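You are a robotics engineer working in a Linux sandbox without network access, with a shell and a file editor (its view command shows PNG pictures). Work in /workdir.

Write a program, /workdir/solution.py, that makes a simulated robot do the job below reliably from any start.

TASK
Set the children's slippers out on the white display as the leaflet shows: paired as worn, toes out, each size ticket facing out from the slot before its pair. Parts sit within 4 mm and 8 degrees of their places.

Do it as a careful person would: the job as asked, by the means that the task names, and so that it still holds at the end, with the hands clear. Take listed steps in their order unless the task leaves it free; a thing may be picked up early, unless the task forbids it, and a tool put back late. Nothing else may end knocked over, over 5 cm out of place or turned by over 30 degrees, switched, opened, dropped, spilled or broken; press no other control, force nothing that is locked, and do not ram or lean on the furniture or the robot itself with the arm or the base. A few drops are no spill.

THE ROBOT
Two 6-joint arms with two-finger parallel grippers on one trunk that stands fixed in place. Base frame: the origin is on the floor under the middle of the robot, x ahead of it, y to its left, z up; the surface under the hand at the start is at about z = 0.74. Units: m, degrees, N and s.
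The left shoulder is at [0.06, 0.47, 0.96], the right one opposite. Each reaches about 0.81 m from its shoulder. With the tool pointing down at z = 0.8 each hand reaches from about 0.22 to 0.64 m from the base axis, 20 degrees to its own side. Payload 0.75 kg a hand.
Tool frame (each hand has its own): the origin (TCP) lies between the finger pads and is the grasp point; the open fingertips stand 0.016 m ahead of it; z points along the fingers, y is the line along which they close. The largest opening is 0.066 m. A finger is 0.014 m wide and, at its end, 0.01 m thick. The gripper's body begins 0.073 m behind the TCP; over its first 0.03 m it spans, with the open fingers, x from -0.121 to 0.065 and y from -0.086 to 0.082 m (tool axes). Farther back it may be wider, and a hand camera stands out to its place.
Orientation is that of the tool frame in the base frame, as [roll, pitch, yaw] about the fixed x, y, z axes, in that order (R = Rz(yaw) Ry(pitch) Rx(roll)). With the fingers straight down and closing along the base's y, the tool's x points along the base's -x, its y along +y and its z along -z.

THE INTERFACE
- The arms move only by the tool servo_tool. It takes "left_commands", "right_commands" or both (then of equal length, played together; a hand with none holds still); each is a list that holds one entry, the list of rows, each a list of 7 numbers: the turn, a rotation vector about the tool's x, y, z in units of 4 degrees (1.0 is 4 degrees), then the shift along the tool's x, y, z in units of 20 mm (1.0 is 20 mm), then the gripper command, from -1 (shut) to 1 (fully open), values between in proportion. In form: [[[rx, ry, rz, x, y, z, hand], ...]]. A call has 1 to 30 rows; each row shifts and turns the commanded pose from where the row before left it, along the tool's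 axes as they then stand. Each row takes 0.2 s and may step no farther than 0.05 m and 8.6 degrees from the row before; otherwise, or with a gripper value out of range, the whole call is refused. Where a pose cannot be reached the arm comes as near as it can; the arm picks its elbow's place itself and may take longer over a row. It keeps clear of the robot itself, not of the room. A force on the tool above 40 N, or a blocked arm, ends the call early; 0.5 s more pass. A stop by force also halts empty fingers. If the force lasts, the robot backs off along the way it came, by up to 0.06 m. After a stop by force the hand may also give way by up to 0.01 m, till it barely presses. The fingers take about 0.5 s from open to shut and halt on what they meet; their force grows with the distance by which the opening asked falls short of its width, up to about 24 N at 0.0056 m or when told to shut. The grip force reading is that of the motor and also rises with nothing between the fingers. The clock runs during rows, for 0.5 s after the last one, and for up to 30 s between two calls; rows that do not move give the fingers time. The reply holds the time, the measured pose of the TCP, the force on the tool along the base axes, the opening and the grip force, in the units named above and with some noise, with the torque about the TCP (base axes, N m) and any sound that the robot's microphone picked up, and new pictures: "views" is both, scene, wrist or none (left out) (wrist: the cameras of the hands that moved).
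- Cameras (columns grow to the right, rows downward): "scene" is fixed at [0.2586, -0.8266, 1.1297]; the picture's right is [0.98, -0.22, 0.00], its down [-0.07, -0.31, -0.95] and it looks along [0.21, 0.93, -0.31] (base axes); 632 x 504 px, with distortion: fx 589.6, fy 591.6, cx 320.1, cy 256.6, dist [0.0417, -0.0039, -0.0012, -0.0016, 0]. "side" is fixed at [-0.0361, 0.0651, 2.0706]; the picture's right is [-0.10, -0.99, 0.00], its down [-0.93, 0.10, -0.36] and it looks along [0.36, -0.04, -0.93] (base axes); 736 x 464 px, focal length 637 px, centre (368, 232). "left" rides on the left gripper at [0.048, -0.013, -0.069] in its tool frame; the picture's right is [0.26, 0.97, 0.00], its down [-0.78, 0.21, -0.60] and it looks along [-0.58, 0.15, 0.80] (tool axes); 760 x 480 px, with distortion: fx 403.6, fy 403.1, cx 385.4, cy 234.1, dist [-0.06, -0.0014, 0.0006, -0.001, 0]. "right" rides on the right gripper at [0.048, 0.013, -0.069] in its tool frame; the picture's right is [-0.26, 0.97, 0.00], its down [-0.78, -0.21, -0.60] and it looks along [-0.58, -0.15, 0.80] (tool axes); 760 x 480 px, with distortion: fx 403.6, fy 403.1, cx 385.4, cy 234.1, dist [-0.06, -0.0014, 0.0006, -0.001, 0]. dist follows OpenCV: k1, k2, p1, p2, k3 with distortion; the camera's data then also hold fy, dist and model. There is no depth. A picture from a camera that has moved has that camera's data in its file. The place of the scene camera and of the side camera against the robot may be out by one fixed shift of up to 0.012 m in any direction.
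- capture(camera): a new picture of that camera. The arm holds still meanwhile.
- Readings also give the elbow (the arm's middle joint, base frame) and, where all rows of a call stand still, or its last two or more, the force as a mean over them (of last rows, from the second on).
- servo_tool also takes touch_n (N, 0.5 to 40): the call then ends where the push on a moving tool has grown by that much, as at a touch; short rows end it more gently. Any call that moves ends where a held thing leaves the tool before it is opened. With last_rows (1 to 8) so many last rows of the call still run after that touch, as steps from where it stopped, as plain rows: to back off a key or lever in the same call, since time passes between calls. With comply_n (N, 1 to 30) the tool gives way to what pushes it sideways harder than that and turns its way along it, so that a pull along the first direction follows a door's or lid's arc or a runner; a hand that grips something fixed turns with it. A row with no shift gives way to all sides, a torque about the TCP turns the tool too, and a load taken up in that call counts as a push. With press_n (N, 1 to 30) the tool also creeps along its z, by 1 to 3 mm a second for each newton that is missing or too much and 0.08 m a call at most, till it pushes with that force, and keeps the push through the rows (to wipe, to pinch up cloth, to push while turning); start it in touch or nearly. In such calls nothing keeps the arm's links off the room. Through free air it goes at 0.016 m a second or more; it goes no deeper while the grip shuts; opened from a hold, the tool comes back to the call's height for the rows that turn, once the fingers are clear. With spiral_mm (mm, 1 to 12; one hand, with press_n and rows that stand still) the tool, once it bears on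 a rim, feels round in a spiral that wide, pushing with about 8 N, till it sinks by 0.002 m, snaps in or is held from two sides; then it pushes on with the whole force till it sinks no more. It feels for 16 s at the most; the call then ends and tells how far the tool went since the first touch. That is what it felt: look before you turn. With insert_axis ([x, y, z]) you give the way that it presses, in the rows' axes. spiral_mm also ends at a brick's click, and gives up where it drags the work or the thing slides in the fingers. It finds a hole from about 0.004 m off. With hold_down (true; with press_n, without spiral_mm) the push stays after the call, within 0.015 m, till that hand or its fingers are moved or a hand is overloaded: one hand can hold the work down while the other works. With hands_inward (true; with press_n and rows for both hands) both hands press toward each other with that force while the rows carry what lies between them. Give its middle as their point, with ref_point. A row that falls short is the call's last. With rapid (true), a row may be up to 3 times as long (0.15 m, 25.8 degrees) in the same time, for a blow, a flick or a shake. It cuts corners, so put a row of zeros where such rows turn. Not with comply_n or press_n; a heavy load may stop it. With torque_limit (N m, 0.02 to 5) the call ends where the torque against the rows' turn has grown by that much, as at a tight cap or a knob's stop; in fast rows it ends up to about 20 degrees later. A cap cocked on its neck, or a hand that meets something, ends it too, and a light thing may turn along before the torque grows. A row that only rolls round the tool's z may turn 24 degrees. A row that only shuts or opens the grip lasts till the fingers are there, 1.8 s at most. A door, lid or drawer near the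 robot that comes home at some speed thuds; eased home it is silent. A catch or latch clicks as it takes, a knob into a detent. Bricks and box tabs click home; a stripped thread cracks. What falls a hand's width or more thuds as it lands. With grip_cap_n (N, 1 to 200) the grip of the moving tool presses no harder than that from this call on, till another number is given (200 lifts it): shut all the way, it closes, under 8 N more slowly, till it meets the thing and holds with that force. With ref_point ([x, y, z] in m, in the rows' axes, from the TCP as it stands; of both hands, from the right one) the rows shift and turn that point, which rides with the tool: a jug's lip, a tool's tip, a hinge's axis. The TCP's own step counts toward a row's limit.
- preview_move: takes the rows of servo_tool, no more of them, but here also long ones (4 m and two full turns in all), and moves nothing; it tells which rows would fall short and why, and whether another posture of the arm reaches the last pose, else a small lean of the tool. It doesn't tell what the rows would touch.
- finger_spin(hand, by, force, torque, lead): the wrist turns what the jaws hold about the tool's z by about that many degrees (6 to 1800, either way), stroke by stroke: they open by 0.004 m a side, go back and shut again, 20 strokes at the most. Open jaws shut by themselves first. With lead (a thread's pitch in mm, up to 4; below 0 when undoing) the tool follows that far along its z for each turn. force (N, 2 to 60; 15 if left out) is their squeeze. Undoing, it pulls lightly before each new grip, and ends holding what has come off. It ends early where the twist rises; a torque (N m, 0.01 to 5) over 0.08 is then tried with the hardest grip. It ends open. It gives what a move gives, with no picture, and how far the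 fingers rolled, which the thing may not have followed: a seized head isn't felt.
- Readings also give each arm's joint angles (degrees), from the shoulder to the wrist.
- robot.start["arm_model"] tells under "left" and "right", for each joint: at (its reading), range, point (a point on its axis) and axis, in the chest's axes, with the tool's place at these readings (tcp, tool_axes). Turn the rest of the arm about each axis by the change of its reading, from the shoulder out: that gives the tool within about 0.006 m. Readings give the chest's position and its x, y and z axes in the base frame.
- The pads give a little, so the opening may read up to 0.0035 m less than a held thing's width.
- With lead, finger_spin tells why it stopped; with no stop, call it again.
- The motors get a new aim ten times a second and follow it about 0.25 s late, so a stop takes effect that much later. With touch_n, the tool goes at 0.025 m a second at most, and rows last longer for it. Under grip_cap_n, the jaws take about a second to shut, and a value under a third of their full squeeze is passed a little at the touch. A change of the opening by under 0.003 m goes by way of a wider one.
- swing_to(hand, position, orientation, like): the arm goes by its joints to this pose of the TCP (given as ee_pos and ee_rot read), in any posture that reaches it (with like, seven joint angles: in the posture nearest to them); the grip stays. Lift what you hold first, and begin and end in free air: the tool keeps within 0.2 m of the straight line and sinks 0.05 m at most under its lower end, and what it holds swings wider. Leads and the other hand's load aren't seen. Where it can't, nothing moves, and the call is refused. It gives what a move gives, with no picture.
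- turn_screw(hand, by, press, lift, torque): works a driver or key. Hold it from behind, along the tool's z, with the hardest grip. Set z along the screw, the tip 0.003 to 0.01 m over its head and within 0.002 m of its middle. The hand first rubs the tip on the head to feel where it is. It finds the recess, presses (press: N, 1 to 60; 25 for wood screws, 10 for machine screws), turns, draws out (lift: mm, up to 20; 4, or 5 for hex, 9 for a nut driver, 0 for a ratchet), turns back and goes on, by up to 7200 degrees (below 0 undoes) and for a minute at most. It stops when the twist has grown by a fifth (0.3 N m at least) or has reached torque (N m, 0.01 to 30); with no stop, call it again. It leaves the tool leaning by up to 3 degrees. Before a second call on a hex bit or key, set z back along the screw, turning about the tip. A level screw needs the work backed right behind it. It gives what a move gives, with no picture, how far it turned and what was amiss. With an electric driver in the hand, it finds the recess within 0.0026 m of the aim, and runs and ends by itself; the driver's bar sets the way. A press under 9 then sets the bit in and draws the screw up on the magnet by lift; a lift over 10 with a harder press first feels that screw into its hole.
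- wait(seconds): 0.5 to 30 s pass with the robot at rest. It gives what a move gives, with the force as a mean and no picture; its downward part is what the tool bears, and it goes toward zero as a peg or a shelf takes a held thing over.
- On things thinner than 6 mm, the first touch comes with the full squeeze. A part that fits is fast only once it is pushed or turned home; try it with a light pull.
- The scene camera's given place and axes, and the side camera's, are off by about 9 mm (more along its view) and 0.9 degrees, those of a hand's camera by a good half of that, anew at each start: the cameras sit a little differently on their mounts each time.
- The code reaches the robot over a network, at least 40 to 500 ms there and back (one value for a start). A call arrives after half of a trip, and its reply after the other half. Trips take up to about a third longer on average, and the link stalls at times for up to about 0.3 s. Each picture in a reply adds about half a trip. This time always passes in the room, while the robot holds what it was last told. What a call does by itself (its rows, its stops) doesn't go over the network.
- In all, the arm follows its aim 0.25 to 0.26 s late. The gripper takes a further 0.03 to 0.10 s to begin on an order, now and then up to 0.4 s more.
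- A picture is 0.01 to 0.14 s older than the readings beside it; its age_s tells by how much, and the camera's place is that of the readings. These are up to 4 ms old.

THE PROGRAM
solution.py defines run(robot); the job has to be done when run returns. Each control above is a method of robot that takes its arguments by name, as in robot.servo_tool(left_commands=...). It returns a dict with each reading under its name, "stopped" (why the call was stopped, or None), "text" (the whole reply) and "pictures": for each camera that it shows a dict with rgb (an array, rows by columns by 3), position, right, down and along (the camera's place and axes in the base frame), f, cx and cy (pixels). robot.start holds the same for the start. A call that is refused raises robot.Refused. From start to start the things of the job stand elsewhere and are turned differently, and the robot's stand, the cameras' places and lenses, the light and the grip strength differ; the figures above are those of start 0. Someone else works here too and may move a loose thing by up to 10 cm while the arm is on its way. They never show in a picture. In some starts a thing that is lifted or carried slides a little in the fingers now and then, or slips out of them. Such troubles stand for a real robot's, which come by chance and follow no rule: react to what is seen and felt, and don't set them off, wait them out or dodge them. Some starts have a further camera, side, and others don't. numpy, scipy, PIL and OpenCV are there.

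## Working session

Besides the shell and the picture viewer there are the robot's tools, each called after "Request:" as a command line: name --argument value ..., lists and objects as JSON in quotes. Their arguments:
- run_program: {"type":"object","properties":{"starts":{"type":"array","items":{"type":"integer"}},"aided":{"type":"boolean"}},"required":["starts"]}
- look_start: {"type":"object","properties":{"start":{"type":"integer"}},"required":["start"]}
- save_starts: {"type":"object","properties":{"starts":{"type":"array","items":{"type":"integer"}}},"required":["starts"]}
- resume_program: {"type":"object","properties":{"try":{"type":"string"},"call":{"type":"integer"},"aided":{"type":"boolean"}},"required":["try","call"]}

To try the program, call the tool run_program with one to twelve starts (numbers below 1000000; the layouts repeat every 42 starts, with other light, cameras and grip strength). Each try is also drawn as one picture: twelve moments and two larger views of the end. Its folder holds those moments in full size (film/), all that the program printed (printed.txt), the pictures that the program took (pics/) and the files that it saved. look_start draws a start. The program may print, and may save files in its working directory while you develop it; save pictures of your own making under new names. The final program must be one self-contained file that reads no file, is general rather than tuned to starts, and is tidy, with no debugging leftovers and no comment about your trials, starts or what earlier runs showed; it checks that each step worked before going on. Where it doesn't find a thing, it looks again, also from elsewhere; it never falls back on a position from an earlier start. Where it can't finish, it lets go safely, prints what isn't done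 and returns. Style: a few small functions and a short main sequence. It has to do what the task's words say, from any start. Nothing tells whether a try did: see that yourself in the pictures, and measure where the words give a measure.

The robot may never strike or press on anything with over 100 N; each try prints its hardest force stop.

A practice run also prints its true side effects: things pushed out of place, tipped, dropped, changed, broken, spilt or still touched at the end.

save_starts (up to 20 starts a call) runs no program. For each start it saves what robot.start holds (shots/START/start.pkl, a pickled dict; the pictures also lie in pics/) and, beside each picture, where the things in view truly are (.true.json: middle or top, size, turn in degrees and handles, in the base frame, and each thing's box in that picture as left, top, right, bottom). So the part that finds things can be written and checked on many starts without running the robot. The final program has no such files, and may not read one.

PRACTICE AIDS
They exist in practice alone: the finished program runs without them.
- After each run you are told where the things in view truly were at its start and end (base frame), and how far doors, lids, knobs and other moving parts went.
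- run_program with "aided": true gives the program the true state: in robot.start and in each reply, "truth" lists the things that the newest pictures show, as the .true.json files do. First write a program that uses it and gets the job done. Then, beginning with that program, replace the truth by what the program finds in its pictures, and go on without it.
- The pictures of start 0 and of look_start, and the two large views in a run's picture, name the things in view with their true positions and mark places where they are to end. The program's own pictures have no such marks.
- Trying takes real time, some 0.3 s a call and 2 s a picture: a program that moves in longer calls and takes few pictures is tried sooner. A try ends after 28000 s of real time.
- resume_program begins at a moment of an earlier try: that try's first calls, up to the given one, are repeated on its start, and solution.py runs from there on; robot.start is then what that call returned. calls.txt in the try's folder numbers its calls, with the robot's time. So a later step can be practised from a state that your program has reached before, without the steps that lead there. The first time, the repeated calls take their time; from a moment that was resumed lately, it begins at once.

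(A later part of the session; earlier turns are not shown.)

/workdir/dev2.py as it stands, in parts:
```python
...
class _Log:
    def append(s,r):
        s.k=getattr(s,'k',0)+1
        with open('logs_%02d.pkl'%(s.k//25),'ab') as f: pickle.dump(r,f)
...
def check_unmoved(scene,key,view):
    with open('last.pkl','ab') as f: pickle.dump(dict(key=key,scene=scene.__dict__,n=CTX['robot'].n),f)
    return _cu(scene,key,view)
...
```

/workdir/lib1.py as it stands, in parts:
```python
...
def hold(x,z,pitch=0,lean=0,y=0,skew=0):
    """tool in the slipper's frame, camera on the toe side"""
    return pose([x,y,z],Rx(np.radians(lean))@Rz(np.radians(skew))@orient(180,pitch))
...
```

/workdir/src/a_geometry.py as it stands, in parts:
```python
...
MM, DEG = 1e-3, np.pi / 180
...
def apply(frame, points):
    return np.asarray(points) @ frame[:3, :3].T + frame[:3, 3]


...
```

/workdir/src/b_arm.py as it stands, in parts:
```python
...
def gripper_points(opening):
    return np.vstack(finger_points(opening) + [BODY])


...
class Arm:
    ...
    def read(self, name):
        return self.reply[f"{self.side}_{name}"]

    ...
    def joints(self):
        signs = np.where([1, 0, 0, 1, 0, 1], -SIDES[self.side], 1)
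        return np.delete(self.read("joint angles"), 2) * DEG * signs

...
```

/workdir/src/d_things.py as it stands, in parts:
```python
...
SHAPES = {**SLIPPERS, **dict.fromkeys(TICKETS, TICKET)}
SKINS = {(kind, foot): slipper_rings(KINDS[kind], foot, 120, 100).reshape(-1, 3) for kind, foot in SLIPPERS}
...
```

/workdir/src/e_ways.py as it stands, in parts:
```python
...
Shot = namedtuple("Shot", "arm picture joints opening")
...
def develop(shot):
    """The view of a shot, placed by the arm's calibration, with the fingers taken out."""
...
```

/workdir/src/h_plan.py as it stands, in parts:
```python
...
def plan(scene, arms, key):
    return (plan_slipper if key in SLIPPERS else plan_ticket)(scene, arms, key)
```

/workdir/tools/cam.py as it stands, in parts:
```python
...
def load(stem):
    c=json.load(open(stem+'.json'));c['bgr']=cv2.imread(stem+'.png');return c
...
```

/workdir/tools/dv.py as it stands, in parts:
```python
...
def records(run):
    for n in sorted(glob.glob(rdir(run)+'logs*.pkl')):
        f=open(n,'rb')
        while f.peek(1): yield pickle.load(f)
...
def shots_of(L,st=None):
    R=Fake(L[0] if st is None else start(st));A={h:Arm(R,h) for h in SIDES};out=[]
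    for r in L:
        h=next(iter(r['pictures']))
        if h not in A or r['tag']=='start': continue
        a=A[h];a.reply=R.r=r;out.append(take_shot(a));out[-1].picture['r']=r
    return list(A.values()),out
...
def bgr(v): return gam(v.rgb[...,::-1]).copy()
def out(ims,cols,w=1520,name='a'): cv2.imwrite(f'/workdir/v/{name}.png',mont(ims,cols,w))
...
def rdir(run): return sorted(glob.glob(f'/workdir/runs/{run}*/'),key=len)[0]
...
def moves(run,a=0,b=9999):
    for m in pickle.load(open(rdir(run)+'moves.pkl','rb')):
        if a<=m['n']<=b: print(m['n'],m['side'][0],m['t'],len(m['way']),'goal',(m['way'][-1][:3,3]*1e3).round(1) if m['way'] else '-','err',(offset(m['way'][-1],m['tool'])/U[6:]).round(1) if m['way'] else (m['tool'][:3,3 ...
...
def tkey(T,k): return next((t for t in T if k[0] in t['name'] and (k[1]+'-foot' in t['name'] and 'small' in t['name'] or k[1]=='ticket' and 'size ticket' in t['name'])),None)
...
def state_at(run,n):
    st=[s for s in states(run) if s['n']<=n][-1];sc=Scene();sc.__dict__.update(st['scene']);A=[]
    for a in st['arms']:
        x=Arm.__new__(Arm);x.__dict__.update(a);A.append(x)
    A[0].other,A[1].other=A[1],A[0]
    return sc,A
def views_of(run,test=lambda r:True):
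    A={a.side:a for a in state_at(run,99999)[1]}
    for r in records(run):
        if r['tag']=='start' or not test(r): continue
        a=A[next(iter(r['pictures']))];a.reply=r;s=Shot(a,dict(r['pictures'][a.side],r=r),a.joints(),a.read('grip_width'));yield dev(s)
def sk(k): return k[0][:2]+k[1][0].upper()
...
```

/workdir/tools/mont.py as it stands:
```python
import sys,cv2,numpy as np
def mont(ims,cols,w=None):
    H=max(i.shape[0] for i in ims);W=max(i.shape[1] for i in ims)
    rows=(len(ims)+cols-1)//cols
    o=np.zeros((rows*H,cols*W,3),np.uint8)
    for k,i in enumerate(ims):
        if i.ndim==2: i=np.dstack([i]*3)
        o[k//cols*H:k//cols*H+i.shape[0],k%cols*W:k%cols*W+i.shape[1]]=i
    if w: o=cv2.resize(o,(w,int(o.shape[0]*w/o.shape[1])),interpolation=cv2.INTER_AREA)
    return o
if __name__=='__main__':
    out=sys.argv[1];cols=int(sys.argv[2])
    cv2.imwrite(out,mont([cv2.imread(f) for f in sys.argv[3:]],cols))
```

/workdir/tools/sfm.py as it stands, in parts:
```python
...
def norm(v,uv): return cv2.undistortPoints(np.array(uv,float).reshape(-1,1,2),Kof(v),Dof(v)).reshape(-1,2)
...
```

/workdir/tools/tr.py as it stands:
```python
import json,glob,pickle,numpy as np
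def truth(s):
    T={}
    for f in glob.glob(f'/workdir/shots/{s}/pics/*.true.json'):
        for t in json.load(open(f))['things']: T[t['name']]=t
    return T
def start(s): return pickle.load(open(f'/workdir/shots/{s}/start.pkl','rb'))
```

```bash
cd /workdir; grep -n "" runs/033_start63/notes.txt | awk -F: '{split($2,a," "); if (a[1]>=560) print $2 $3}' | cut -c1-200 | sed 's/, /,/g' | head -120
```

```text
569 1128     gauge slip [-0.6,1.1,0.9,0.5,-0.4,0.2] 
577 1137     gauge slip [-1.2,0.1,0.3,0.4,0.7,0.5] mouth [1.6,0.7,-1.9,0.7,-0.1,-0.1] the force on the tool changed by as much
585 1146     gauge slip [-1.8,-0.1,-0.2,-0.0,6.1,0.5] mouth [-0.7,1.0,-2.4,0.2,5.7,0.5] the force on the tool changed by as much
594 1156     gauge slip [5.7,0.1,1.6,0.2,-15.9,-0.6] mouth [5.1,0.8,-10.7,-0.5,-15.3,0.3] 
604 1167     gauge slip [-3.6,-0.1,-0.2,-0.0,10.0,0.3] mouth [-2.4,-0.9,0.0,0.0,9.6,-0.5] the force on the tool changed by as much
612 1176     gauge slip [-0.6,0.1,0.1,0.2,0.5,0.7] mouth [2.0,1.5,-1.5,1.4,-0.4,-1.0] the force on the tool changed by as much
619 1184     gauge slip [-1.8,0.1,0.2,0.1,2.7,0.3] mouth [2.0,0.7,-1.7,1.0,1.1,-0.6] the force on the tool changed by as much
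626 1193     gauge slip [-5.8,0.4,0.6,0.6,11.1,-0.2] mouth [1.0,-0.1,-1.0,1.3,9.2,-1.6] 
626 1193 TROUBLE the purple ticket has turned too far in the fingers
632 1206 look_for puT
644 1223   found [0.435 0.204 0.744] tilt 90
650 1245   seen puT change [-0.2,0.5,0.1,0.0,-0.1,-0.0]
650 1245 carry puT left -75/0 [0.435 0.205 0.744] -> [0.443 0.334 0.743]
663 1264     gauge slip [0.9,0.5,0.6,0.9,1.2,-0.1] 
675 1285   seen puT change [-3.6,-0.9,-0.0,0.0,-0.0,0.5]
675 1285 carry puT left -60/0 [0.439 0.333 0.743] -> [0.531 0.182 0.742]
688 1308     gauge slip [-0.6,0.6,0.5,-0.0,2.4,0.7] 
694 1315     gauge slip [-0.5,0.1,0.0,0.1,1.0,-0.4] 
702 1329   seen puT change [0.5,0.1,1.3,-0.3,-3.9,-0.7]
702 1329 carry puT left -25/0 [0.533 0.182 0.743] -> [0.557 0.203 0.742]
713 1343     gauge slip [1.3,0.9,-0.2,0.3,-1.3,0.2] 
718 1349     gauge slip [-0.2,0.0,-0.3,0.2,1.0,0.2] mouth [0.1,1.6,-9.2,0.2,0.9,0.2] 
727 1362   seen puT change [-0.1,1.2,0.7,-0.1,0.0,0.2] ERR [-0.1,1.2,0.7,-0.1,0.0,0.2] True
736 1385   seen grT change [-2.8,-0.9,1.2,-0.0,0.1,0.3]
736 1385 carry grT right -25/0 [ 0.637 -0.32   0.744] -> [ 0.554 -0.113  0.742]
748 1402     gauge slip [0.4,0.7,0.5,0.3,-1.1,0.6] 
755 1410     gauge slip [-0.1,-0.0,-0.1,-0.1,0.4,-0.0] mouth [0.3,-0.6,-9.9,-0.1,-0.1,0.4] 
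764 1422   seen grT change [0.9,-0.3,0.7,0.0,0.1,-0.2] ERR [0.9,-0.3,0.7,0.0,0.1,-0.2] True
771 1442   seen piT change [-2.1,0.3,1.3,-0.0,0.0,-0.5]
771 1442 carry piT right -40/0 [ 0.672 -0.319  0.744] -> [ 0.529 -0.018  0.742]
782 1460     gauge slip [-0.5,1.0,-0.4,0.7,-0.7,0.5] 
793 1471     gauge slip [0.4,0.1,0.1,0.1,-1.3,0.0] 
801 1482   seen grT change [-0.2,-0.2,-0.1,-0.0,-0.0,0.2] ERR [0.7,-0.5,0.7,0.0,0.1,-0.1] True
809 1502   seen piT change [-1.3,2.4,0.7,0.2,8.7,0.5]
809 1502 carry piT left -50/0 [ 0.528 -0.015  0.743] -> [0.535 0.243 0.742]
821 1526 TROUBLE the pink ticket is not well in the fingers
824 1530 look_for piT
837 1555   found [ 0.495 -0.014  0.744] tilt 90
844 1580   seen piT change [-0.6,0.2,1.1,0.0,-0.0,-0.1]
844 1580 carry piT right -60/180 [ 0.494 -0.014  0.745] -> [0.443 0.043 0.744]
859 1609     gauge slip [0.7,0.5,1.4,-4.1,0.7,0.1] 
872 1635   seen piT change [-1.6,3.2,0.4,0.0,0.0,-0.6]
872 1635 carry piT left -60/0 [0.441 0.046 0.744] -> [0.534 0.183 0.742]
884 1658     gauge slip [-1.8,0.5,-3.7,-0.1,2.9,1.1] 
889 1664     gauge slip [-0.2,0.0,0.0,0.0,0.8,0.1] 
897 1679   seen puT change [0.1,-0.0,-0.3,-0.0,0.0,-0.2] ERR [-0.1,1.2,0.4,-0.1,0.0,0.0] True
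903 1687   seen piT change [0.9,0.4,1.0,-0.2,-4.4,-0.3]
903 1687 carry piT left -25/0 [0.539 0.183 0.743] -> [0.558 0.361 0.742]
915 1702     gauge slip [0.2,0.5,-0.8,-0.3,0.3,0.5] 
920 1709     gauge slip [-0.1,-0.1,-0.0,-0.2,0.2,-0.2] mouth [0.6,1.1,-5.7,-0.4,-0.2,-0.6] 
929 1722   seen piT change [0.8,0.7,-0.3,-0.0,-0.1,-0.1] ERR [0.8,0.7,-0.3,-0.0,-0.1,-0.1] True
935 1732   seen puT change [0.2,-0.0,-0.1,0.0,-0.1,-0.0] ERR [0.2,1.2,0.3,-0.0,-0.1,0.0] True
944 1757   seen blT change [-0.6,-1.3,0.8,0.0,0.1,-0.1]
944 1757 carry blT right -45/0 [ 0.707 -0.318  0.744] -> [0.534 0.003 0.742]
955 1776     gauge slip [0.7,0.6,0.0,0.2,-2.6,0.3] 
955 1776 TROUBLE the black ticket has turned too far in the fingers
960 1788 look_for blT
974 1822   found [0.458 0.004 0.744] tilt 90
983 1861   seen blT change [-0.1,0.6,-0.3,0.0,0.0,-0.1]
983 1861 carry blT left -60/180 [0.458 0.005 0.744] -> [0.451 0.335 0.743]
994 1879 TROUBLE the black ticket is not well in the fingers
997 1883 look_for blT
1010 1912   found [ 0.459 -0.01   0.744] tilt 90
1019 1947   seen blT change [-0.4,0.5,-0.4,0.0,0.0,-0.2]
1019 1947 carry blT left -60/180 [ 0.458 -0.01   0.743] -> [0.45  0.335 0.743]
1034 1977     gauge slip [-1.0,-0.3,1.1,0.8,-0.6,0.7] 
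1048 1999   seen blT change [3.0,0.4,0.0,-0.0,0.0,-0.5]
1048 1999 carry blT left -60/0 [0.454 0.335 0.744] -> [0.536 0.063 0.742]
1062 2022     gauge slip [0.1,0.3,0.8,-0.8,1.8,1.0] 
1067 2028     gauge slip [-0.2,0.0,-0.0,0.0,0.2,0.0] mouth [-20.1,17.7,-13.4,-0.1,6.8,-0.3] 
1075 2045   seen blT change [-22.6,-1.3,-0.1,0.6,46.5,-0.0]
1081 2057   seen blT change [-1.1,0.1,1.3,0.1,0.8,0.2]
1081 2057 carry blT left -60/0 [0.512 0.062 0.743] -> [0.54  0.063 0.742]
1098 2078     gauge slip [-1.4,0.7,1.9,-0.6,4.0,0.6] 
1103 2085     gauge slip [-0.1,-0.0,-0.0,0.1,0.1,0.0] mouth [-14.7,17.0,-13.5,-0.3,6.9,-0.4] 
1111 2100   seen blT change [2.7,-1.8,0.4,-0.1,-4.2,-0.0]
1111 2100 carry blT left -35/0 [0.543 0.061 0.742] -> [0.556 0.045 0.742]
1128 2119     gauge slip [-0.3,0.7,-3.7,0.1,-0.1,0.4] 
1138 2129     gauge slip [0.3,0.0,0.3,0.0,-1.2,-0.0] mouth [1.0,-2.0,0.6,-0.5,-1.7,-0.0] 
1149 2141     gauge slip [-2.6,0.0,-0.2,0.1,5.1,0.3] mouth [-0.8,0.6,-11.7,-0.0,4.8,0.1] 
1158 2156   seen blT change [-0.7,0.0,-0.2,-0.0,-0.1,0.1] ERR [-0.7,0.0,-0.2,-0.0,-0.1,0.1] True
1164 2168   seen piR change [0.1,-0.2,0.1,-0.0,-0.0,-0.0] ERR [0.8,0.8,-0.3,-0.0,0.0,-0.7] True
1170 2176   seen piL change [-0.6,0.1,-0.2,0.0,0.0,0.3] ERR [1.1,0.4,-0.1,0.0,0.0,0.6] True
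1176 2184   seen puR change [0.1,0.3,-0.1,0.0,-0.0,-0.0] ERR [2.2,-0.3,-0.2,0.0,-0.0,-0.6] True
1182 2191   seen puL change [0.0,-0.4,0.1,-0.0,0.0,-0.1] ERR [-0.4,-0.8,-0.1,-0.0,0.0,-0.3] True
1188 2198   seen blR change [0.4,-0.1,-0.0,-0.0,0.0,0.0] ERR [0.2,0.2,-0.2,-0.0,-0.0,-0.0] True
1197 2228   seen blL change [0.2,-0.1,-0.0,-0.0,0.0,-0.1] ERR [2.8,0.7,0.2,0.0,-0.0,1.4] True
1206 2252   seen grR change [-0.9,0.4,0.1,0.0,-0.0,0.9] ERR [-0.5,0.3,0.2,0.0,-0.0,0.2] True
1212 2260   seen grL change [-0.3,-0.0,-0.1,0.0,-0.0,-0.2] ERR [-0.8,1.4,-0.0,-0.0,-0.0,-0.8] True
1219 2275   seen piT change [-0.4,0.1,0.6,-0.0,0.1,0.4] ERR [0.3,0.8,0.3,-0.1,0.0,0.4] True
1225 2284   seen puT change [-0.2,-0.1,0.0,-0.0,0.2,0.1] ERR [-0.0,1.1,0.3,-0.0,0.1,0.1] True
1234 2312   seen blT change [0.5,-0.5,0.3,0.0,0.0,-0.7] ERR [-0.2,-0.5,0.1,-0.0,-0.0,-0.6] True
1240 2321   seen grT change [0.1,-0.2,-0.6,-0.0,-0.0,0.3] ERR [0.8,-0.7,0.0,-0.0,0.1,0.2] True
```

```bash
cd /workdir; cat > /tmp/a1.py <<'E'
exec(open('/workdir/tools/dv.py').read())
run='033_start78'
K={sk(k):k for k in SHAPES}
def hd(leg):
    z=leg.hold.frame[:3,2];return leg.arm.side[0]+'%d/%d'%(round(np.degrees(np.arcsin(-z[0]))),round(np.degrees(np.arctan2(z[1],-z[2]))))
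for n,k in ((443,'blR'),(482,'puL'),(520,'blR'),(566,'puL')):
    sc,A=state_at(run,n);t=time.time();c,legs=plan(sc,A,K[k]);print(n,k,round(c,1),[hd(l) for l in legs],round(time.time()-t,1))
    if k=='puL':
        del sc.things[K['puR']];c,legs=plan(sc,A,K[k]);print('   without puR',round(c,1),[hd(l) for l in legs])
print([ (a.errors[:6]/DEG).round(1) for a in A])
moves(run,445,462);moves(run,484,500)
E
python3 /tmp/a1.py; uptime
```

```text
443 blR 49.4 ['l50/12'] 7.8
482 puL 7.2 ['l42/-6'] 8.8
   without puR 5.0 ['l34/12']
520 blR 51.1 ['l50/18'] 8.8
566 puL 12.3 ['l42/-6'] 8.0
   without puR 5.0 ['l34/12']
[array([ 0.5,  0. , -0.2, -2.6, -0.8,  0.2]), array([-1.4, -0.2,  0.4,  2.1,  0.5, -0.8])]
446 l 1070.3 35 goal [423.6 -26.5 835. ] err [ 1.7  0.9 -0.9 -0.1  0.2  0.4] lead [0. 0. 0. 0. 0. 0.] F [4.3, -10.5, -4.5] 0.066 
448 l 1072.1 2 goal [423.4 -31.3 812.5] err [ 1.4  1.  -0.4 -0.2  0.3  0.4] lead [0. 0. 0. 0. 0. 0.] F [-3.3, 7.2, 3.7] 0.066 
449 l 1073.4 2 goal [423.3 -34.9 795.9] err [ 1.  -1.   0.5  0.1  0.2 -0.1] lead [-0.1 -0.   0.1  0.3  0.  -0. ] F [-3.3, 7.1, 4.0] 0.066 
450 l 1074.9 2 goal [423.2 -38.  781.2] err [-0.6  1.2 -0.2 -0.1 -0.2  0. ] lead [-0.2 -0.1  0.4  0.7  0.  -0.6] F [-3.5, 6.1, 3.9] 0.066 
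451 l 1075.9 1 goal [423.2 -38.  781.2] err [-1.  -0.9  0.5 -0.3 -0.4 -0.1] lead [-0.3 -0.1  0.4  0.8 -0.  -0.6] F [-2.9, 7.5, 4.2] 0.066 
452 l 1077.9 0 goal - err [422.1 -40.2 781.2] lead [-0.3 -0.1  0.4  0.8 -0.  -0.6] F [-2.1, 3.8, 4.2] 0.0598 
453 l 1082.6 19 goal [642.4  34.9 851. ] err [ 1.8  2.8 -2.8 -0.1  0.4  0.7] lead [0. 0. 0. 0. 0. 0.] F [-0.7, -0.5, 2.7] 0.0598 
454 l 1084.0 2 goal [642.4  34.9 834. ] err [ 1.6  2.9 -2.1 -0.2  0.4  0.7] lead [0. 0. 0. 0. 0. 0.] F [0.9, -0.3, 2.2] 0.0598 
455 l 1085.5 2 goal [642.4  34.9 820. ] err [ 0.9  2.  -1.9  0.3  0.4  0.2] lead [-0.2 -0.2  0.3  0.2 -0.3  0.1] F [-4.0, 4.1, 3.2] 0.0598 
456 l 1086.5 1 goal [642.4  34.9 812. ] err [ 0.1  0.6 -0.5  0.1  0.2  0.1] lead [-0.3 -0.4  0.6  0.7 -0.6 -0.4] F [-4.6, 4.1, 3.4] 0.0598 
457 l 1087.6 1 goal [642.4  34.9 806.6] err [-0.5 -2.6  2.2  0.1 -0.4 -0.5] lead [-0.3 -0.4  0.6  0.7 -0.6 -0.4] F [-8.6, 7.7, 5.1] 0.0598 
458 l 1089.1 0 goal - err [642.2  32.5 808. ] lead [-0.3 -0.4  0.6  0.7 -0.6 -0.4] F [-6.4, 5.8, 4.6] 0.066 
459 l 1090.9 5 goal [642.9  46.2 860.4] err [-1.8 -3.1 -0.7 -0.  -0.2 -0.5] lead [-0.3 -0.4  0.6  0.7 -0.6 -0.4] F [11.2, -10.2, -4.2] 0.066 
460 l 1097.3 15 goal [631.5 129.  915.8] err [-0.2  0.1 -1.2 -0.2  0.   0.3] lead [0. 0. 0. 0. 0. 0.] F [1.0, -0.4, 2.3] 0.066 
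461 l 1098.6 0 goal - err [631.2 129.3 914.1] lead [0. 0. 0. 0. 0. 0.] F [-1.2, 0.2, 3.5] 0.066 
484 l 1165.3 29 goal [644.7 107.2 859. ] err [ 0.2  1.7 -1.8  0.2  0.4  0.3] lead [0. 0. 0. 0. 0. 0.] F [-10.2, 9.7, 1.0] 0.066 
486 l 1167.1 2 goal [644.7 109.7 836.1] err [-1.3 -0.6 -3.   0.2  0.6  0.4] lead [0. 0. 0. 0. 0. 0.] F [-3.1, 1.8, 1.5] 0.066 
487 l 1168.5 2 goal [644.8 111.5 819.2] err [-0.4 -1.4  0.3 -0.4 -0.1 -0.2] lead [ 0.1 -0.5  0.7  0.4 -0.7 -0.2] F [0.3, -1.1, 3.0] 0.066 
488 l 1170.0 2 goal [644.8 113.1 804.3] err [-0.7  0.7  0.4 -0.2 -0.1 -0.1] lead [ 0.1 -0.3  0.5  0.5 -0.3 -0.1] F [1.2, -1.3, 2.0] 0.066 
489 l 1172.0 0 goal - err [644.3 114.7 804.2] lead [ 0.1 -0.3  0.5  0.5 -0.3 -0.1] F [0.4, -0.4, 2.9] 0.0585 
490 l 1174.1 6 goal [642.4 108.  849. ] err [-0.6  0.6 -2.8 -0.1  0.5 -0. ] lead [0. 0. 0. 0. 0. 0.] F [-11.1, 9.9, 0.6] 0.0585 
491 l 1175.4 2 goal [642.4 108.  832. ] err [-0.1  1.8 -3.3  0.2  0.5  0.4] lead [0. 0. 0. 0. 0. 0.] F [-6.3, 4.6, 1.7] 0.0585 
492 l 1176.6 2 goal [642.4 108.  818. ] err [ 0.  -0.4 -0.4 -0.2  0.2 -0.2] lead [-0.1 -0.4  0.5  0.3 -0.5 -0.2] F [-0.9, 1.4, 2.3] 0.0585 
493 l 1177.7 1 goal [642.4 108.  810. ] err [ 0.4  0.   1.4 -0.3 -0.2  0.2] lead [-0.1 -0.4  0.5  0.6 -0.4 -0.4] F [0.1, -1.2, 1.6] 0.0585 
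494 l 1178.8 1 goal [642.4 108.  802.6] err [-0.2  0.2  1.7  0.  -0.2  0.1] lead [-0.1 -0.4  0.5  0.6 -0.4 -0.4] F [-4.7, 3.9, 3.3] 0.0585 
495 l 1180.3 0 goal - err [642.  108.  799.8] lead [-0.1 -0.4  0.5  0.6 -0.4 -0.4] F [-9.8, 9.2, 2.3] 0.0659 
496 l 1182.2 5 goal [642.6 102.1 857.2] err [ 1.4 -0.8 -1.4  0.3 -0.1 -0.2] lead [-0.1 -0.4  0.5  0.6 -0.4 -0.4] F [3.0, -2.6, -5.2] 0.0659 
498 l 1190.9 17 goal [648.7 191.8 919.4] err [-1.2 -0.7 -2.9  0.2  0.3 -0.2] lead [0. 0. 0. 0. 0. 0.] F [6.6, -2.4, -2.6] 0.0659 
499 l 1192.2 0 goal - err [647.2 190.5 917. ] lead [0. 0. 0. 0. 0. 0.] F [7.5, -4.3, -2.6] 0.0659 
 23:56:50 up  7:25,  0 users,  load average: 0.55, 0.28, 0.21
```

```bash
cd /workdir; cat > /tmp/a2.py <<'E'
exec(open('/workdir/tools/dv.py').read())
from scipy.spatial import cKDTree
run='033_start78'
K={sk(k):k for k in SHAPES}
M=pickle.load(open(rdir(run)+'moves.pkl','rb'))
def rep(n0,ns,others):
    sc,A=state_at(run,n0)
    for m in M:
        if m['n'] in ns:
            P=gripper_points(m['width']);W=apply(m['tool'],P);o=[]
            for k in others:
                S=apply(sc.things[K[k]],SKINS[K[k]]);d,i=cKDTree(S).query(W);j=d.argmin()
                o.append('%s d=%.1f tool%s slip%s'%(k,d[j]*1e3,(P[j]*1e3).round(0),(SKINS[K[k]][i[j]]*1e3).round(0)))
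            print(m['n'],m['width'],*o)
rep(482,range(484,497),['blR','puR'])
rep(443,range(455,460),['puL','blL'])
V=list(views_of(run,lambda r:r['n'] in(485,465,472,509,516,568,569)))
print([(v.r['n'],v.tag) for v in V])
out([bgr(v) for v in V[:6]],2,1520,'c12_a')
E
python3 /tmp/a2.py
```

```text
484 0.066 blR d=36.6 tool[  6. -38.  18.] slip[ -3. -21.  44.] puR d=38.8 tool[ 6. 38. 18.] slip[-7. 19. 43.]
486 0.066 blR d=22.6 tool[  6. -38.  18.] slip[  9. -27.  32.] puR d=22.2 tool[ 6. 38. 18.] slip[-3. 23. 38.]
487 0.066 blR d=16.8 tool[  3. -44.   2.] slip[ 16. -26.  33.] puR d=14.1 tool[ 6. 38. 18.] slip[ 3. 25. 31.]
488 0.066 blR d=11.4 tool[  4. -50. -14.] slip[ 28. -27.  32.] puR d=6.1 tool[ 9. 39. 10.] slip[11. 28. 25.]
489 0.0585 blR d=15.1 tool[  4. -46. -14.] slip[ 28. -28.  30.] puR d=8.5 tool[ 9. 35. 10.] slip[13. 28. 25.]
490 0.0585 blR d=32.9 tool[  6. -34.  18.] slip[  7. -25.  36.] puR d=34.1 tool[ 6. 34. 18.] slip[-3. 21. 40.]
491 0.0585 blR d=24.6 tool[ 10. -36.   6.] slip[ 18. -26.  33.] puR d=21.8 tool[ 6. 34. 18.] slip[ 7. 24. 34.]
492 0.0585 blR d=16.7 tool[  3. -41.  -2.] slip[ 18. -25.  35.] puR d=18.7 tool[ 6. 34. 18.] slip[ 9. 27. 29.]
493 0.0585 blR d=13.4 tool[  4. -43.  -6.] slip[ 20. -27.  33.] puR d=16.4 tool[ 6. 34. 18.] slip[ 9. 28. 25.]
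494 0.0585 blR d=9.1 tool[  4. -46. -14.] slip[ 26. -27.  32.] puR d=14.6 tool[ 8. 34. 14.] slip[13. 29. 20.]
495 0.0659 blR d=3.2 tool[  4. -50. -14.] slip[ 26. -27.  32.] puR d=10.0 tool[ 3. 42.  6.] slip[14. 28. 26.]
496 0.0659 blR d=30.4 tool[  6. -37.  18.] slip[ -3. -19.  45.] puR d=42.7 tool[ 6. 37. 18.] slip[-7. 20. 43.]
455 0.0598 puL d=10.5 tool[ 4. 44. -6.] slip[20. 23. 35.] blL d=21.9 tool[  6. -34.  18.] slip[  3. -27.  31.]
456 0.0598 puL d=6.9 tool[  4.  45. -10.] slip[24. 24. 33.] blL d=18.2 tool[  6. -34.  18.] slip[  5. -28.  29.]
457 0.0598 puL d=7.3 tool[  4.  47. -14.] slip[28. 25. 31.] blL d=14.3 tool[  6. -34.  18.] slip[  7. -29.  26.]
458 0.066 puL d=3.8 tool[  4.  50. -14.] slip[28. 24. 32.] blL d=11.6 tool[  6. -38.  18.] slip[  5. -28.  29.]
459 0.066 puL d=31.2 tool[ 6. 38. 18.] slip[-3. 18. 42.] blL d=50.1 tool[  6. -38.  18.] slip[ -5. -19.  45.]
[(465, 'inspect'), (472, 'inspect'), (485, 'take'), (509, 'inspect'), (516, 'inspect'), (569, 'take')]
```

View /workdir/v/c12_a.png

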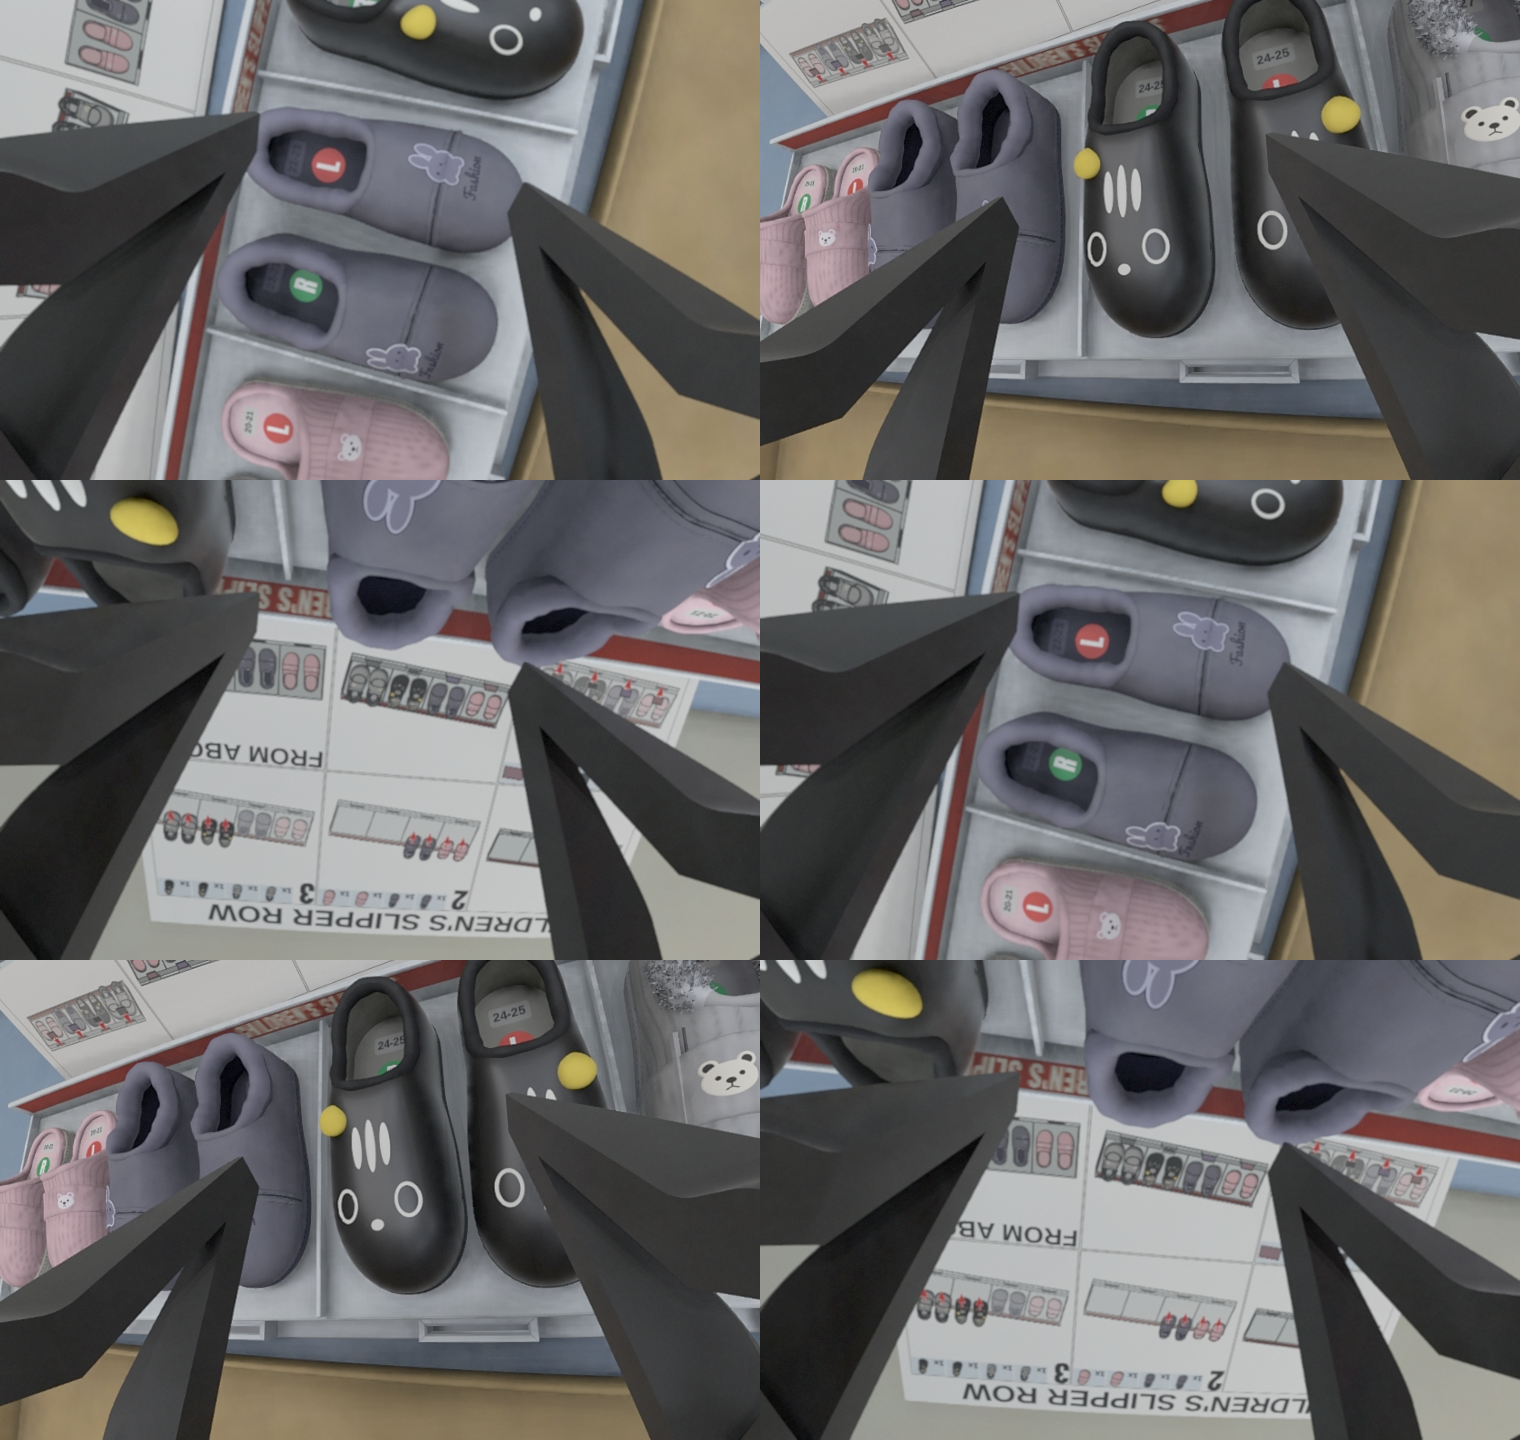

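```bash
cd /workdir; cat > /tmp/a3.py <<'E'
exec(open('/workdir/tools/dv.py').read())
import re
from scipy.spatial import cKDTree
K={sk(k):k for k in SHAPES};rows=[]
for d in sorted(sum((glob.glob(f'/workdir/runs/{r}_*/') for r in('028','029','031','033')),[])):
    run=d.split('/')[-2]
    try: M=pickle.load(open(d+'moves.pkl','rb'));S=pickle.load(open(d+'states.pkl','rb'))
    except Exception as e: print(run,e);continue
    L=[l.split() for l in open(d+'notes.txt')];raw=open(d+'notes.txt').read().splitlines()
    for i,w in enumerate(L):
        if w[2]!='carry' or w[3][2]=='T': continue
        j=i+1
        while j<len(L) and L[j][2]=='seen': j+=1
        if j==i+1: continue
        n0,n1=int(w[0]),int(L[i+1][0]);st=[s for s in S if s['n']<=n0][-1]['scene']
        for l,r in zip(L[i+1:j],raw[i+1:j]):
            k=l[3]
            if k==w[3] or k[2]=='T' or 'ERR' not in r or K[k] not in st['things']: continue
            ch=np.array(eval(re.findall(r'\[.*?\]',r)[0]));f=st['things'][K[k]];T=cKDTree(apply(f,SKINS[K[k]]));best=(9,)
            for m in M:
                if n0<m['n']<=n1 and norm(m['tool'][:3,3]-f[:3,3])<.15:
                    P=gripper_points(m['width']);dd,ii=T.query(apply(m['tool'],P));a=dd.argmin()
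                    if dd[a]<best[0]: best=(dd[a],P[a]*1e3,SKINS[K[k]][ii[a]]*1e3,m['width'])
            if best[0]<.02: rows.append((best[0]*1e3,np.hypot(*ch[:2]),run[2:],n0,w[3],w[4][0]+w[5],k,ch[[0,1,5]],best[1].round(0),best[2].round(0)))
rows.sort(key=lambda r:r[0])
for r in rows:
    if r[0]<6.5 or r[1]>1.8: print('%.1f %.1f'%r[:2],*r[2:])
D=np.array([r[:2] for r in rows])
for a,b in((0,2),(2,4),(4,6),(6,8),(8,10),(10,20)):
    s=D[(D[:,0]>=a)&(D[:,0]<b),1];print(a,b,len(s),(s>2).sum(),np.median(s) if len(s) else 0)
E
python3 /tmp/a3.py
```

```text
1.0 8.1 3_start78 521 blR l50/18 puL [ 2.2  7.8 -4.2] [  5.  53. -22.] [31. 21. 35.]
1.0 0.3 3_start78 521 blR l50/18 puL [0.3 0.1 0.2] [  5.  53. -22.] [31. 21. 35.]
1.1 2.8 3_start78 763 puL l50/-6 puR [-0.3  2.8 -1.3] [12. 40.  2.] [16. 27. 28.]
1.1 0.2 3_start78 763 puL l50/-6 puR [ 0.2  0.1 -0.1] [12. 40.  2.] [16. 27. 28.]
2.0 6.8 3_start78 763 puL l50/-6 blR [ 3.3 -5.9  2.5] [  4. -50. -14.] [ 31. -27.  32.]
2.3 1.9 3_start78 912 puL l42/-6 puR [-0.6  1.8 -0.9] [ 9. 39. 10.] [ 9. 28. 25.]
2.3 0.3 3_start78 912 puL l42/-6 puR [ 0.2 -0.2  0. ] [ 9. 39. 10.] [ 9. 28. 25.]
2.4 7.2 3_start78 603 blR l50/18 puL [ 3.   6.5 -1. ] [  5.  53. -22.] [29. 23. 33.]
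2.4 0.1 3_start78 603 blR l50/18 puL [ 0.1  0.1 -0. ] [  5.  53. -22.] [29. 23. 33.]
2.6 6.2 3_start78 646 puL l50/-6 blR [ 2.9 -5.5  2.9] [  4. -50. -14.] [ 30. -27.  32.]
2.6 0.4 3_start78 646 puL l50/-6 blR [-0.4 -0.   0. ] [  4. -50. -14.] [ 30. -27.  32.]
3.2 5.3 3_start78 483 puL l42/-6 blR [ 1.1 -5.2  3. ] [  4. -50. -14.] [ 26. -27.  32.]
3.2 0.4 3_start78 483 puL l42/-6 blR [-0.4 -0.2  0.1] [  4. -50. -14.] [ 26. -27.  32.]
3.3 0.2 3_start49 415 grL r34/0 grR [-0.1  0.2 -0. ] [ 3. 44.  2.] [ 3. 29. 41.]
3.8 5.3 3_start78 444 blR l50/12 puL [ 1.9  4.9 -3.3] [  4.  50. -14.] [28. 24. 32.]
3.8 0.4 3_start78 444 blR l50/12 puL [-0.4 -0.  -0.5] [  4.  50. -14.] [28. 24. 32.]
3.9 0.6 9_start36 620 grL r24/0 grR [0.5 0.4 0.4] [ 3. 44.  2.] [-3. 28. 42.]
3.9 0.5 8_start6 279 puL l42/12 puR [ 0.1  0.5 -0.3] [  4.  44. -10.] [20. 26. 31.]
3.9 3.6 9_start36 458 blR l50/18 puL [ 2.   3.  -1.2] [  5.  53. -22.] [33. 23. 33.]
4.0 0.7 3_start78 567 puL l42/-6 puR [-0.3  0.6 -0. ] [ 8. 38. 14.] [ 7. 28. 25.]
4.0 0.4 9_start12 234 blR l34/12 puL [-0.3  0.3 -0.3] [ 4. 47. -6.] [18. 26. 31.]
4.0 2.8 3_start78 877 blR l50/18 puL [ 0.8  2.7 -0.7] [  5.  53. -22.] [35. 24. 31.]
4.2 0.4 1_start58 724 grR r34/6 grL [ 0.3 -0.3 -0.5] [  6. -38.  18.] [ -3. -31.  31.]
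4.3 0.9 1_start46 222 blR l34/12 puL [-0.7  0.5 -0.2] [ 4. 47. -6.] [16. 25. 33.]
4.5 0.2 1_start52 356 blR l24/12 puL [-0.   0.2 -0. ] [  4.  48. -10.] [ 9. 23. 35.]
4.5 0.2 1_start51 174 puR l12/0 puL [-0.1  0.2 -0.1] [  3. -41.  10.] [  3. -27.  28.]
4.6 0.4 3_start78 646 puL l50/-6 puR [ 0.2 -0.3 -0. ] [10. 40.  6.] [16. 29. 24.]
4.7 3.4 3_start78 912 puL l42/-6 blR [ 1.2 -3.2  0.9] [  4. -48. -10.] [ 24. -27.  32.]
4.7 0.4 3_start78 912 puL l42/-6 blR [-0.3  0.2  0.2] [  4. -48. -10.] [ 24. -27.  32.]
4.8 0.3 8_start24 386 grL r12/-6 grR [-0.2  0.2  1. ] [ 3. 42.  6.] [-8. 29. 40.]
5.0 0.1 1_start46 348 grL r12/0 grR [-0.1 -0.1  0.2] [ 3. 45. -2.] [-3. 28. 42.]
5.1 4.7 9_start36 276 blR l50/12 puL [ 1.6  4.4 -2. ] [  4.  48. -10.] [24. 25. 31.]
5.2 0.9 8_start23 432 grL r0/-6 grR [-0.5  0.7  0.2] [ 3. 40. 10.] [-10.  30.  38.]
5.4 0.7 8_start24 237 blR l34/12 puL [-0.5  0.5 -0.2] [  4.  48. -10.] [14. 25. 33.]
5.4 0.1 9_start41 357 grL r12/-6 grR [-0.1  0.1  0. ] [ 2. 39. 14.] [-8. 30. 37.]
5.6 0.5 8_start6 306 puL l50/6 puR [-0.3  0.4 -0.2] [ 4. 47. -6.] [24. 26. 30.]
5.6 4.3 3_start78 567 puL l42/-6 blR [ 0.1 -4.3  1.5] [  4. -50. -14.] [ 26. -26.  34.]
5.6 0.4 3_start78 567 puL l42/-6 blR [ 0.2  0.3 -0.4] [  4. -50. -14.] [ 26. -26.  34.]
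5.6 0.3 8_start18 233 blR l34/12 puL [-0.3  0.1 -0. ] [ 4. 47. -6.] [18. 25. 32.]
5.7 0.3 9_start36 420 puL l42/-6 puR [-0.2  0.2  0. ] [ 9. 39. 10.] [11. 28. 25.]
5.8 1.2 8_start6 1080 grL r0/-6 grR [ 0.9 -0.8 -0.4] [ 3. 42.  6.] [-8. 29. 40.]
5.8 1.9 3_start78 725 blR l56/12 puL [ 0.9  1.7 -0.5] [  5.  50. -22.] [31. 25. 30.]
5.9 0.1 1_start58 287 blR l34/12 puL [-0.1  0.1 -0. ] [ 4. 47. -6.] [16. 25. 33.]
5.9 0.2 8_start18 156 piL l0/-6 puR [ 0.  -0.2 -0.1] [  4.  50. -14.] [ -9. -25.  37.]
6.1 0.1 3_start78 483 puL l42/-6 puR [ 0.1 -0.1 -0.1] [ 9. 39. 10.] [11. 28. 25.]
6.1 3.7 9_start36 420 puL l42/-6 blR [ 1.  -3.6  2.2] [  4. -48. -10.] [ 24. -27.  32.]
6.1 0.6 9_start36 420 puL l42/-6 blR [-0.6  0.1 -0.2] [  4. -48. -10.] [ 24. -27.  32.]
6.1 0.2 1_start51 207 piL l0/-6 puR [-0.1  0.2 -0. ] [  4. -49. -14.] [ -5. -25.  36.]
6.1 0.2 9_start6 400 grL r0/-6 grR [0.1 0.2 0. ] [ 3. 41. 10.] [-8. 29. 40.]
6.1 0.6 1_start51 476 grL r12/-12 grR [0.1 0.6 0.7] [ 6. 38. 18.] [-8. 31. 33.]
6.2 0.1 3_start60 159 piL l0/-6 puR [ 0.1 -0.1 -0.1] [  4.  50. -14.] [ -7. -25.  37.]
6.3 0.1 1_start58 158 puR l12/0 puL [ 0.1 -0.   0.1] [  3. -42.   6.] [  5. -27.  27.]
6.3 0.1 8_start1 130 puR l24/0 puL [ 0.1  0.1 -0.1] [  3. -42.   6.] [  5. -26.  29.]
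6.4 0.2 1_start58 257 piR l0/0 piL [-0.1  0.2  0.1] [  3. -45.  -2.] [  3. -25.  27.]
6.5 0.4 3_start63 488 grL r34/-6 grR [ 0.4  0.  -0.6] [ 3. 41. 10.] [-3. 29. 40.]
6.9 1.9 8_start6 466 grL r0/-6 grR [-0.9  1.7  1.1] [ 3. 42.  6.] [-10.  29.  40.]
6.9 2.6 1_start62 335 grL r12/-6 grR [ 2.4  1.1 -0.1] [ 3. 41. 10.] [-6. 30. 39.]
6.9 4.8 1_start62 335 grL r12/-6 grR [-4.  -2.7  0.6] [ 3. 41. 10.] [-6. 30. 39.]
8.7 2.5 8_start21 371 grL r34/-6 grR [-2.5 -0.4  0.6] [ 9. 39. 10.] [10. 31. 34.]
0 2 5 3 2.8160255680657444
2 4 16 5 0.5751071875512817
4 6 23 4 0.3605551275463989
6 8 59 3 0.223606797749979
8 10 49 1 0.282842712474619
10 20 95 0 0.223606797749979
```

```bash
cd /workdir
cat > /tmp/a4.py <<'E'
exec(open('/workdir/tools/dv.py').read())
out_=[]
for d in sorted(glob.glob('/workdir/runs/033_*/')):
    run=d.split('/')[-2];f=open(d+'last.pkl','rb');R={}
    while f.peek(1): r=pickle.load(f);R[r['n']]=r
    prev={}
    A={a.side:a for a in state_at(run,99999)[1]}
    for r in records(run):
        if r['tag']=='start': continue
        T=r.get('truth') or []
        if r['n'] in R:
            a=A[next(iter(r['pictures']))];a.reply=r;v=develop(Shot(a,r['pictures'][a.side],a.joints(),a.read('grip_width')))
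            key=R[r['n']]['key'];t=tkey(T,key);p=prev.get(key)
            sh=None if t is None or p is None else norm(np.subtract(t['centre'],p['centre']))*1e3
            out_.append((run,r['n'],key,R[r['n']]['scene'],v,sh))
            if sh is None or sh>2: print(run,r['n'],sk(key),sh,p and (p['centre'],p['yaw']),t and (t['centre'],t['yaw']))
        for k in SHAPES:
            if tkey(T,k): prev[k]=tkey(T,k)
for o in out_: o[4].shade=None
pickle.dump([(a,b,c,d,e.__dict__,f) for a,b,c,d,e,f in out_],open('/tmp/last.pkl','wb'));print(len(out_))
E
python3 /tmp/a4.py; ls -la /tmp/last.pkl; grep -h -B2 -A3 TROUBLE runs/033_start{49,57,69}/notes.txt | cut -c1-170
```

```text
033_start57 243 blR 96.62815324738438 ([0.366, -0.242, 0.769], -94.0) ([0.377, -0.146, 0.769], -96.0)
033_start69 382 grR 45.39823785126466 ([0.415, 0.05, 0.773], -91.0) ([0.421, 0.095, 0.773], -94.0)
033_start78 134 puR 29.017236257093824 ([0.434, 0.036, 0.768], -93.0) ([0.433, 0.065, 0.768], -90.0)
144
-rw-r--r-- 1 agent agent 281298312 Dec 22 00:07 /tmp/last.pkl
261 467   seen blL change [-0.7, 0.2, 0.3, -0.0, -0.0, -0.3]
261 467 carry blL left 42/30 [0.419 0.392 0.742] -> [0.656 0.01  0.768]
268 479 TROUBLE the left arm was stopped: stopped in row 4 (left hand): the held thing left the tool; the commanded pose is now the measured one
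271 482 look_for blL
284 498   found [0.415 0.401 0.742] tilt 0
287 521   seen blL change [-0.3, -0.4, 0.3, -0.0, -0.0, 0.0]
--
241 491   seen blR change [1.0, -0.5, 0.5, -0.0, 0.0, -0.2]
241 491 carry blR right 34/-6 [ 0.367 -0.244  0.743] -> [ 0.607 -0.071  0.769]
247 504 TROUBLE the right black slipper is not well in the fingers
250 508 look_for blR
274 548   found [ 0.378 -0.148  0.743] tilt 0
277 574   seen blR change [-0.2, -0.1, 0.1, -0.0, -0.0, -0.3]
--
380 922   seen grR change [-1.3, -1.4, -0.0, -0.0, -0.0, 0.5]
380 922 carry grR right 34/-6 [0.41  0.049 0.746] -> [ 0.652 -0.123  0.773]
392 946 TROUBLE the right grey slipper is not well in the fingers
395 951 look_for grR
408 977   found [0.422 0.105 0.746] tilt 0
412 1001   seen grR change [-0.8, -0.7, -0.0, 0.0, 0.0, -0.3]
```

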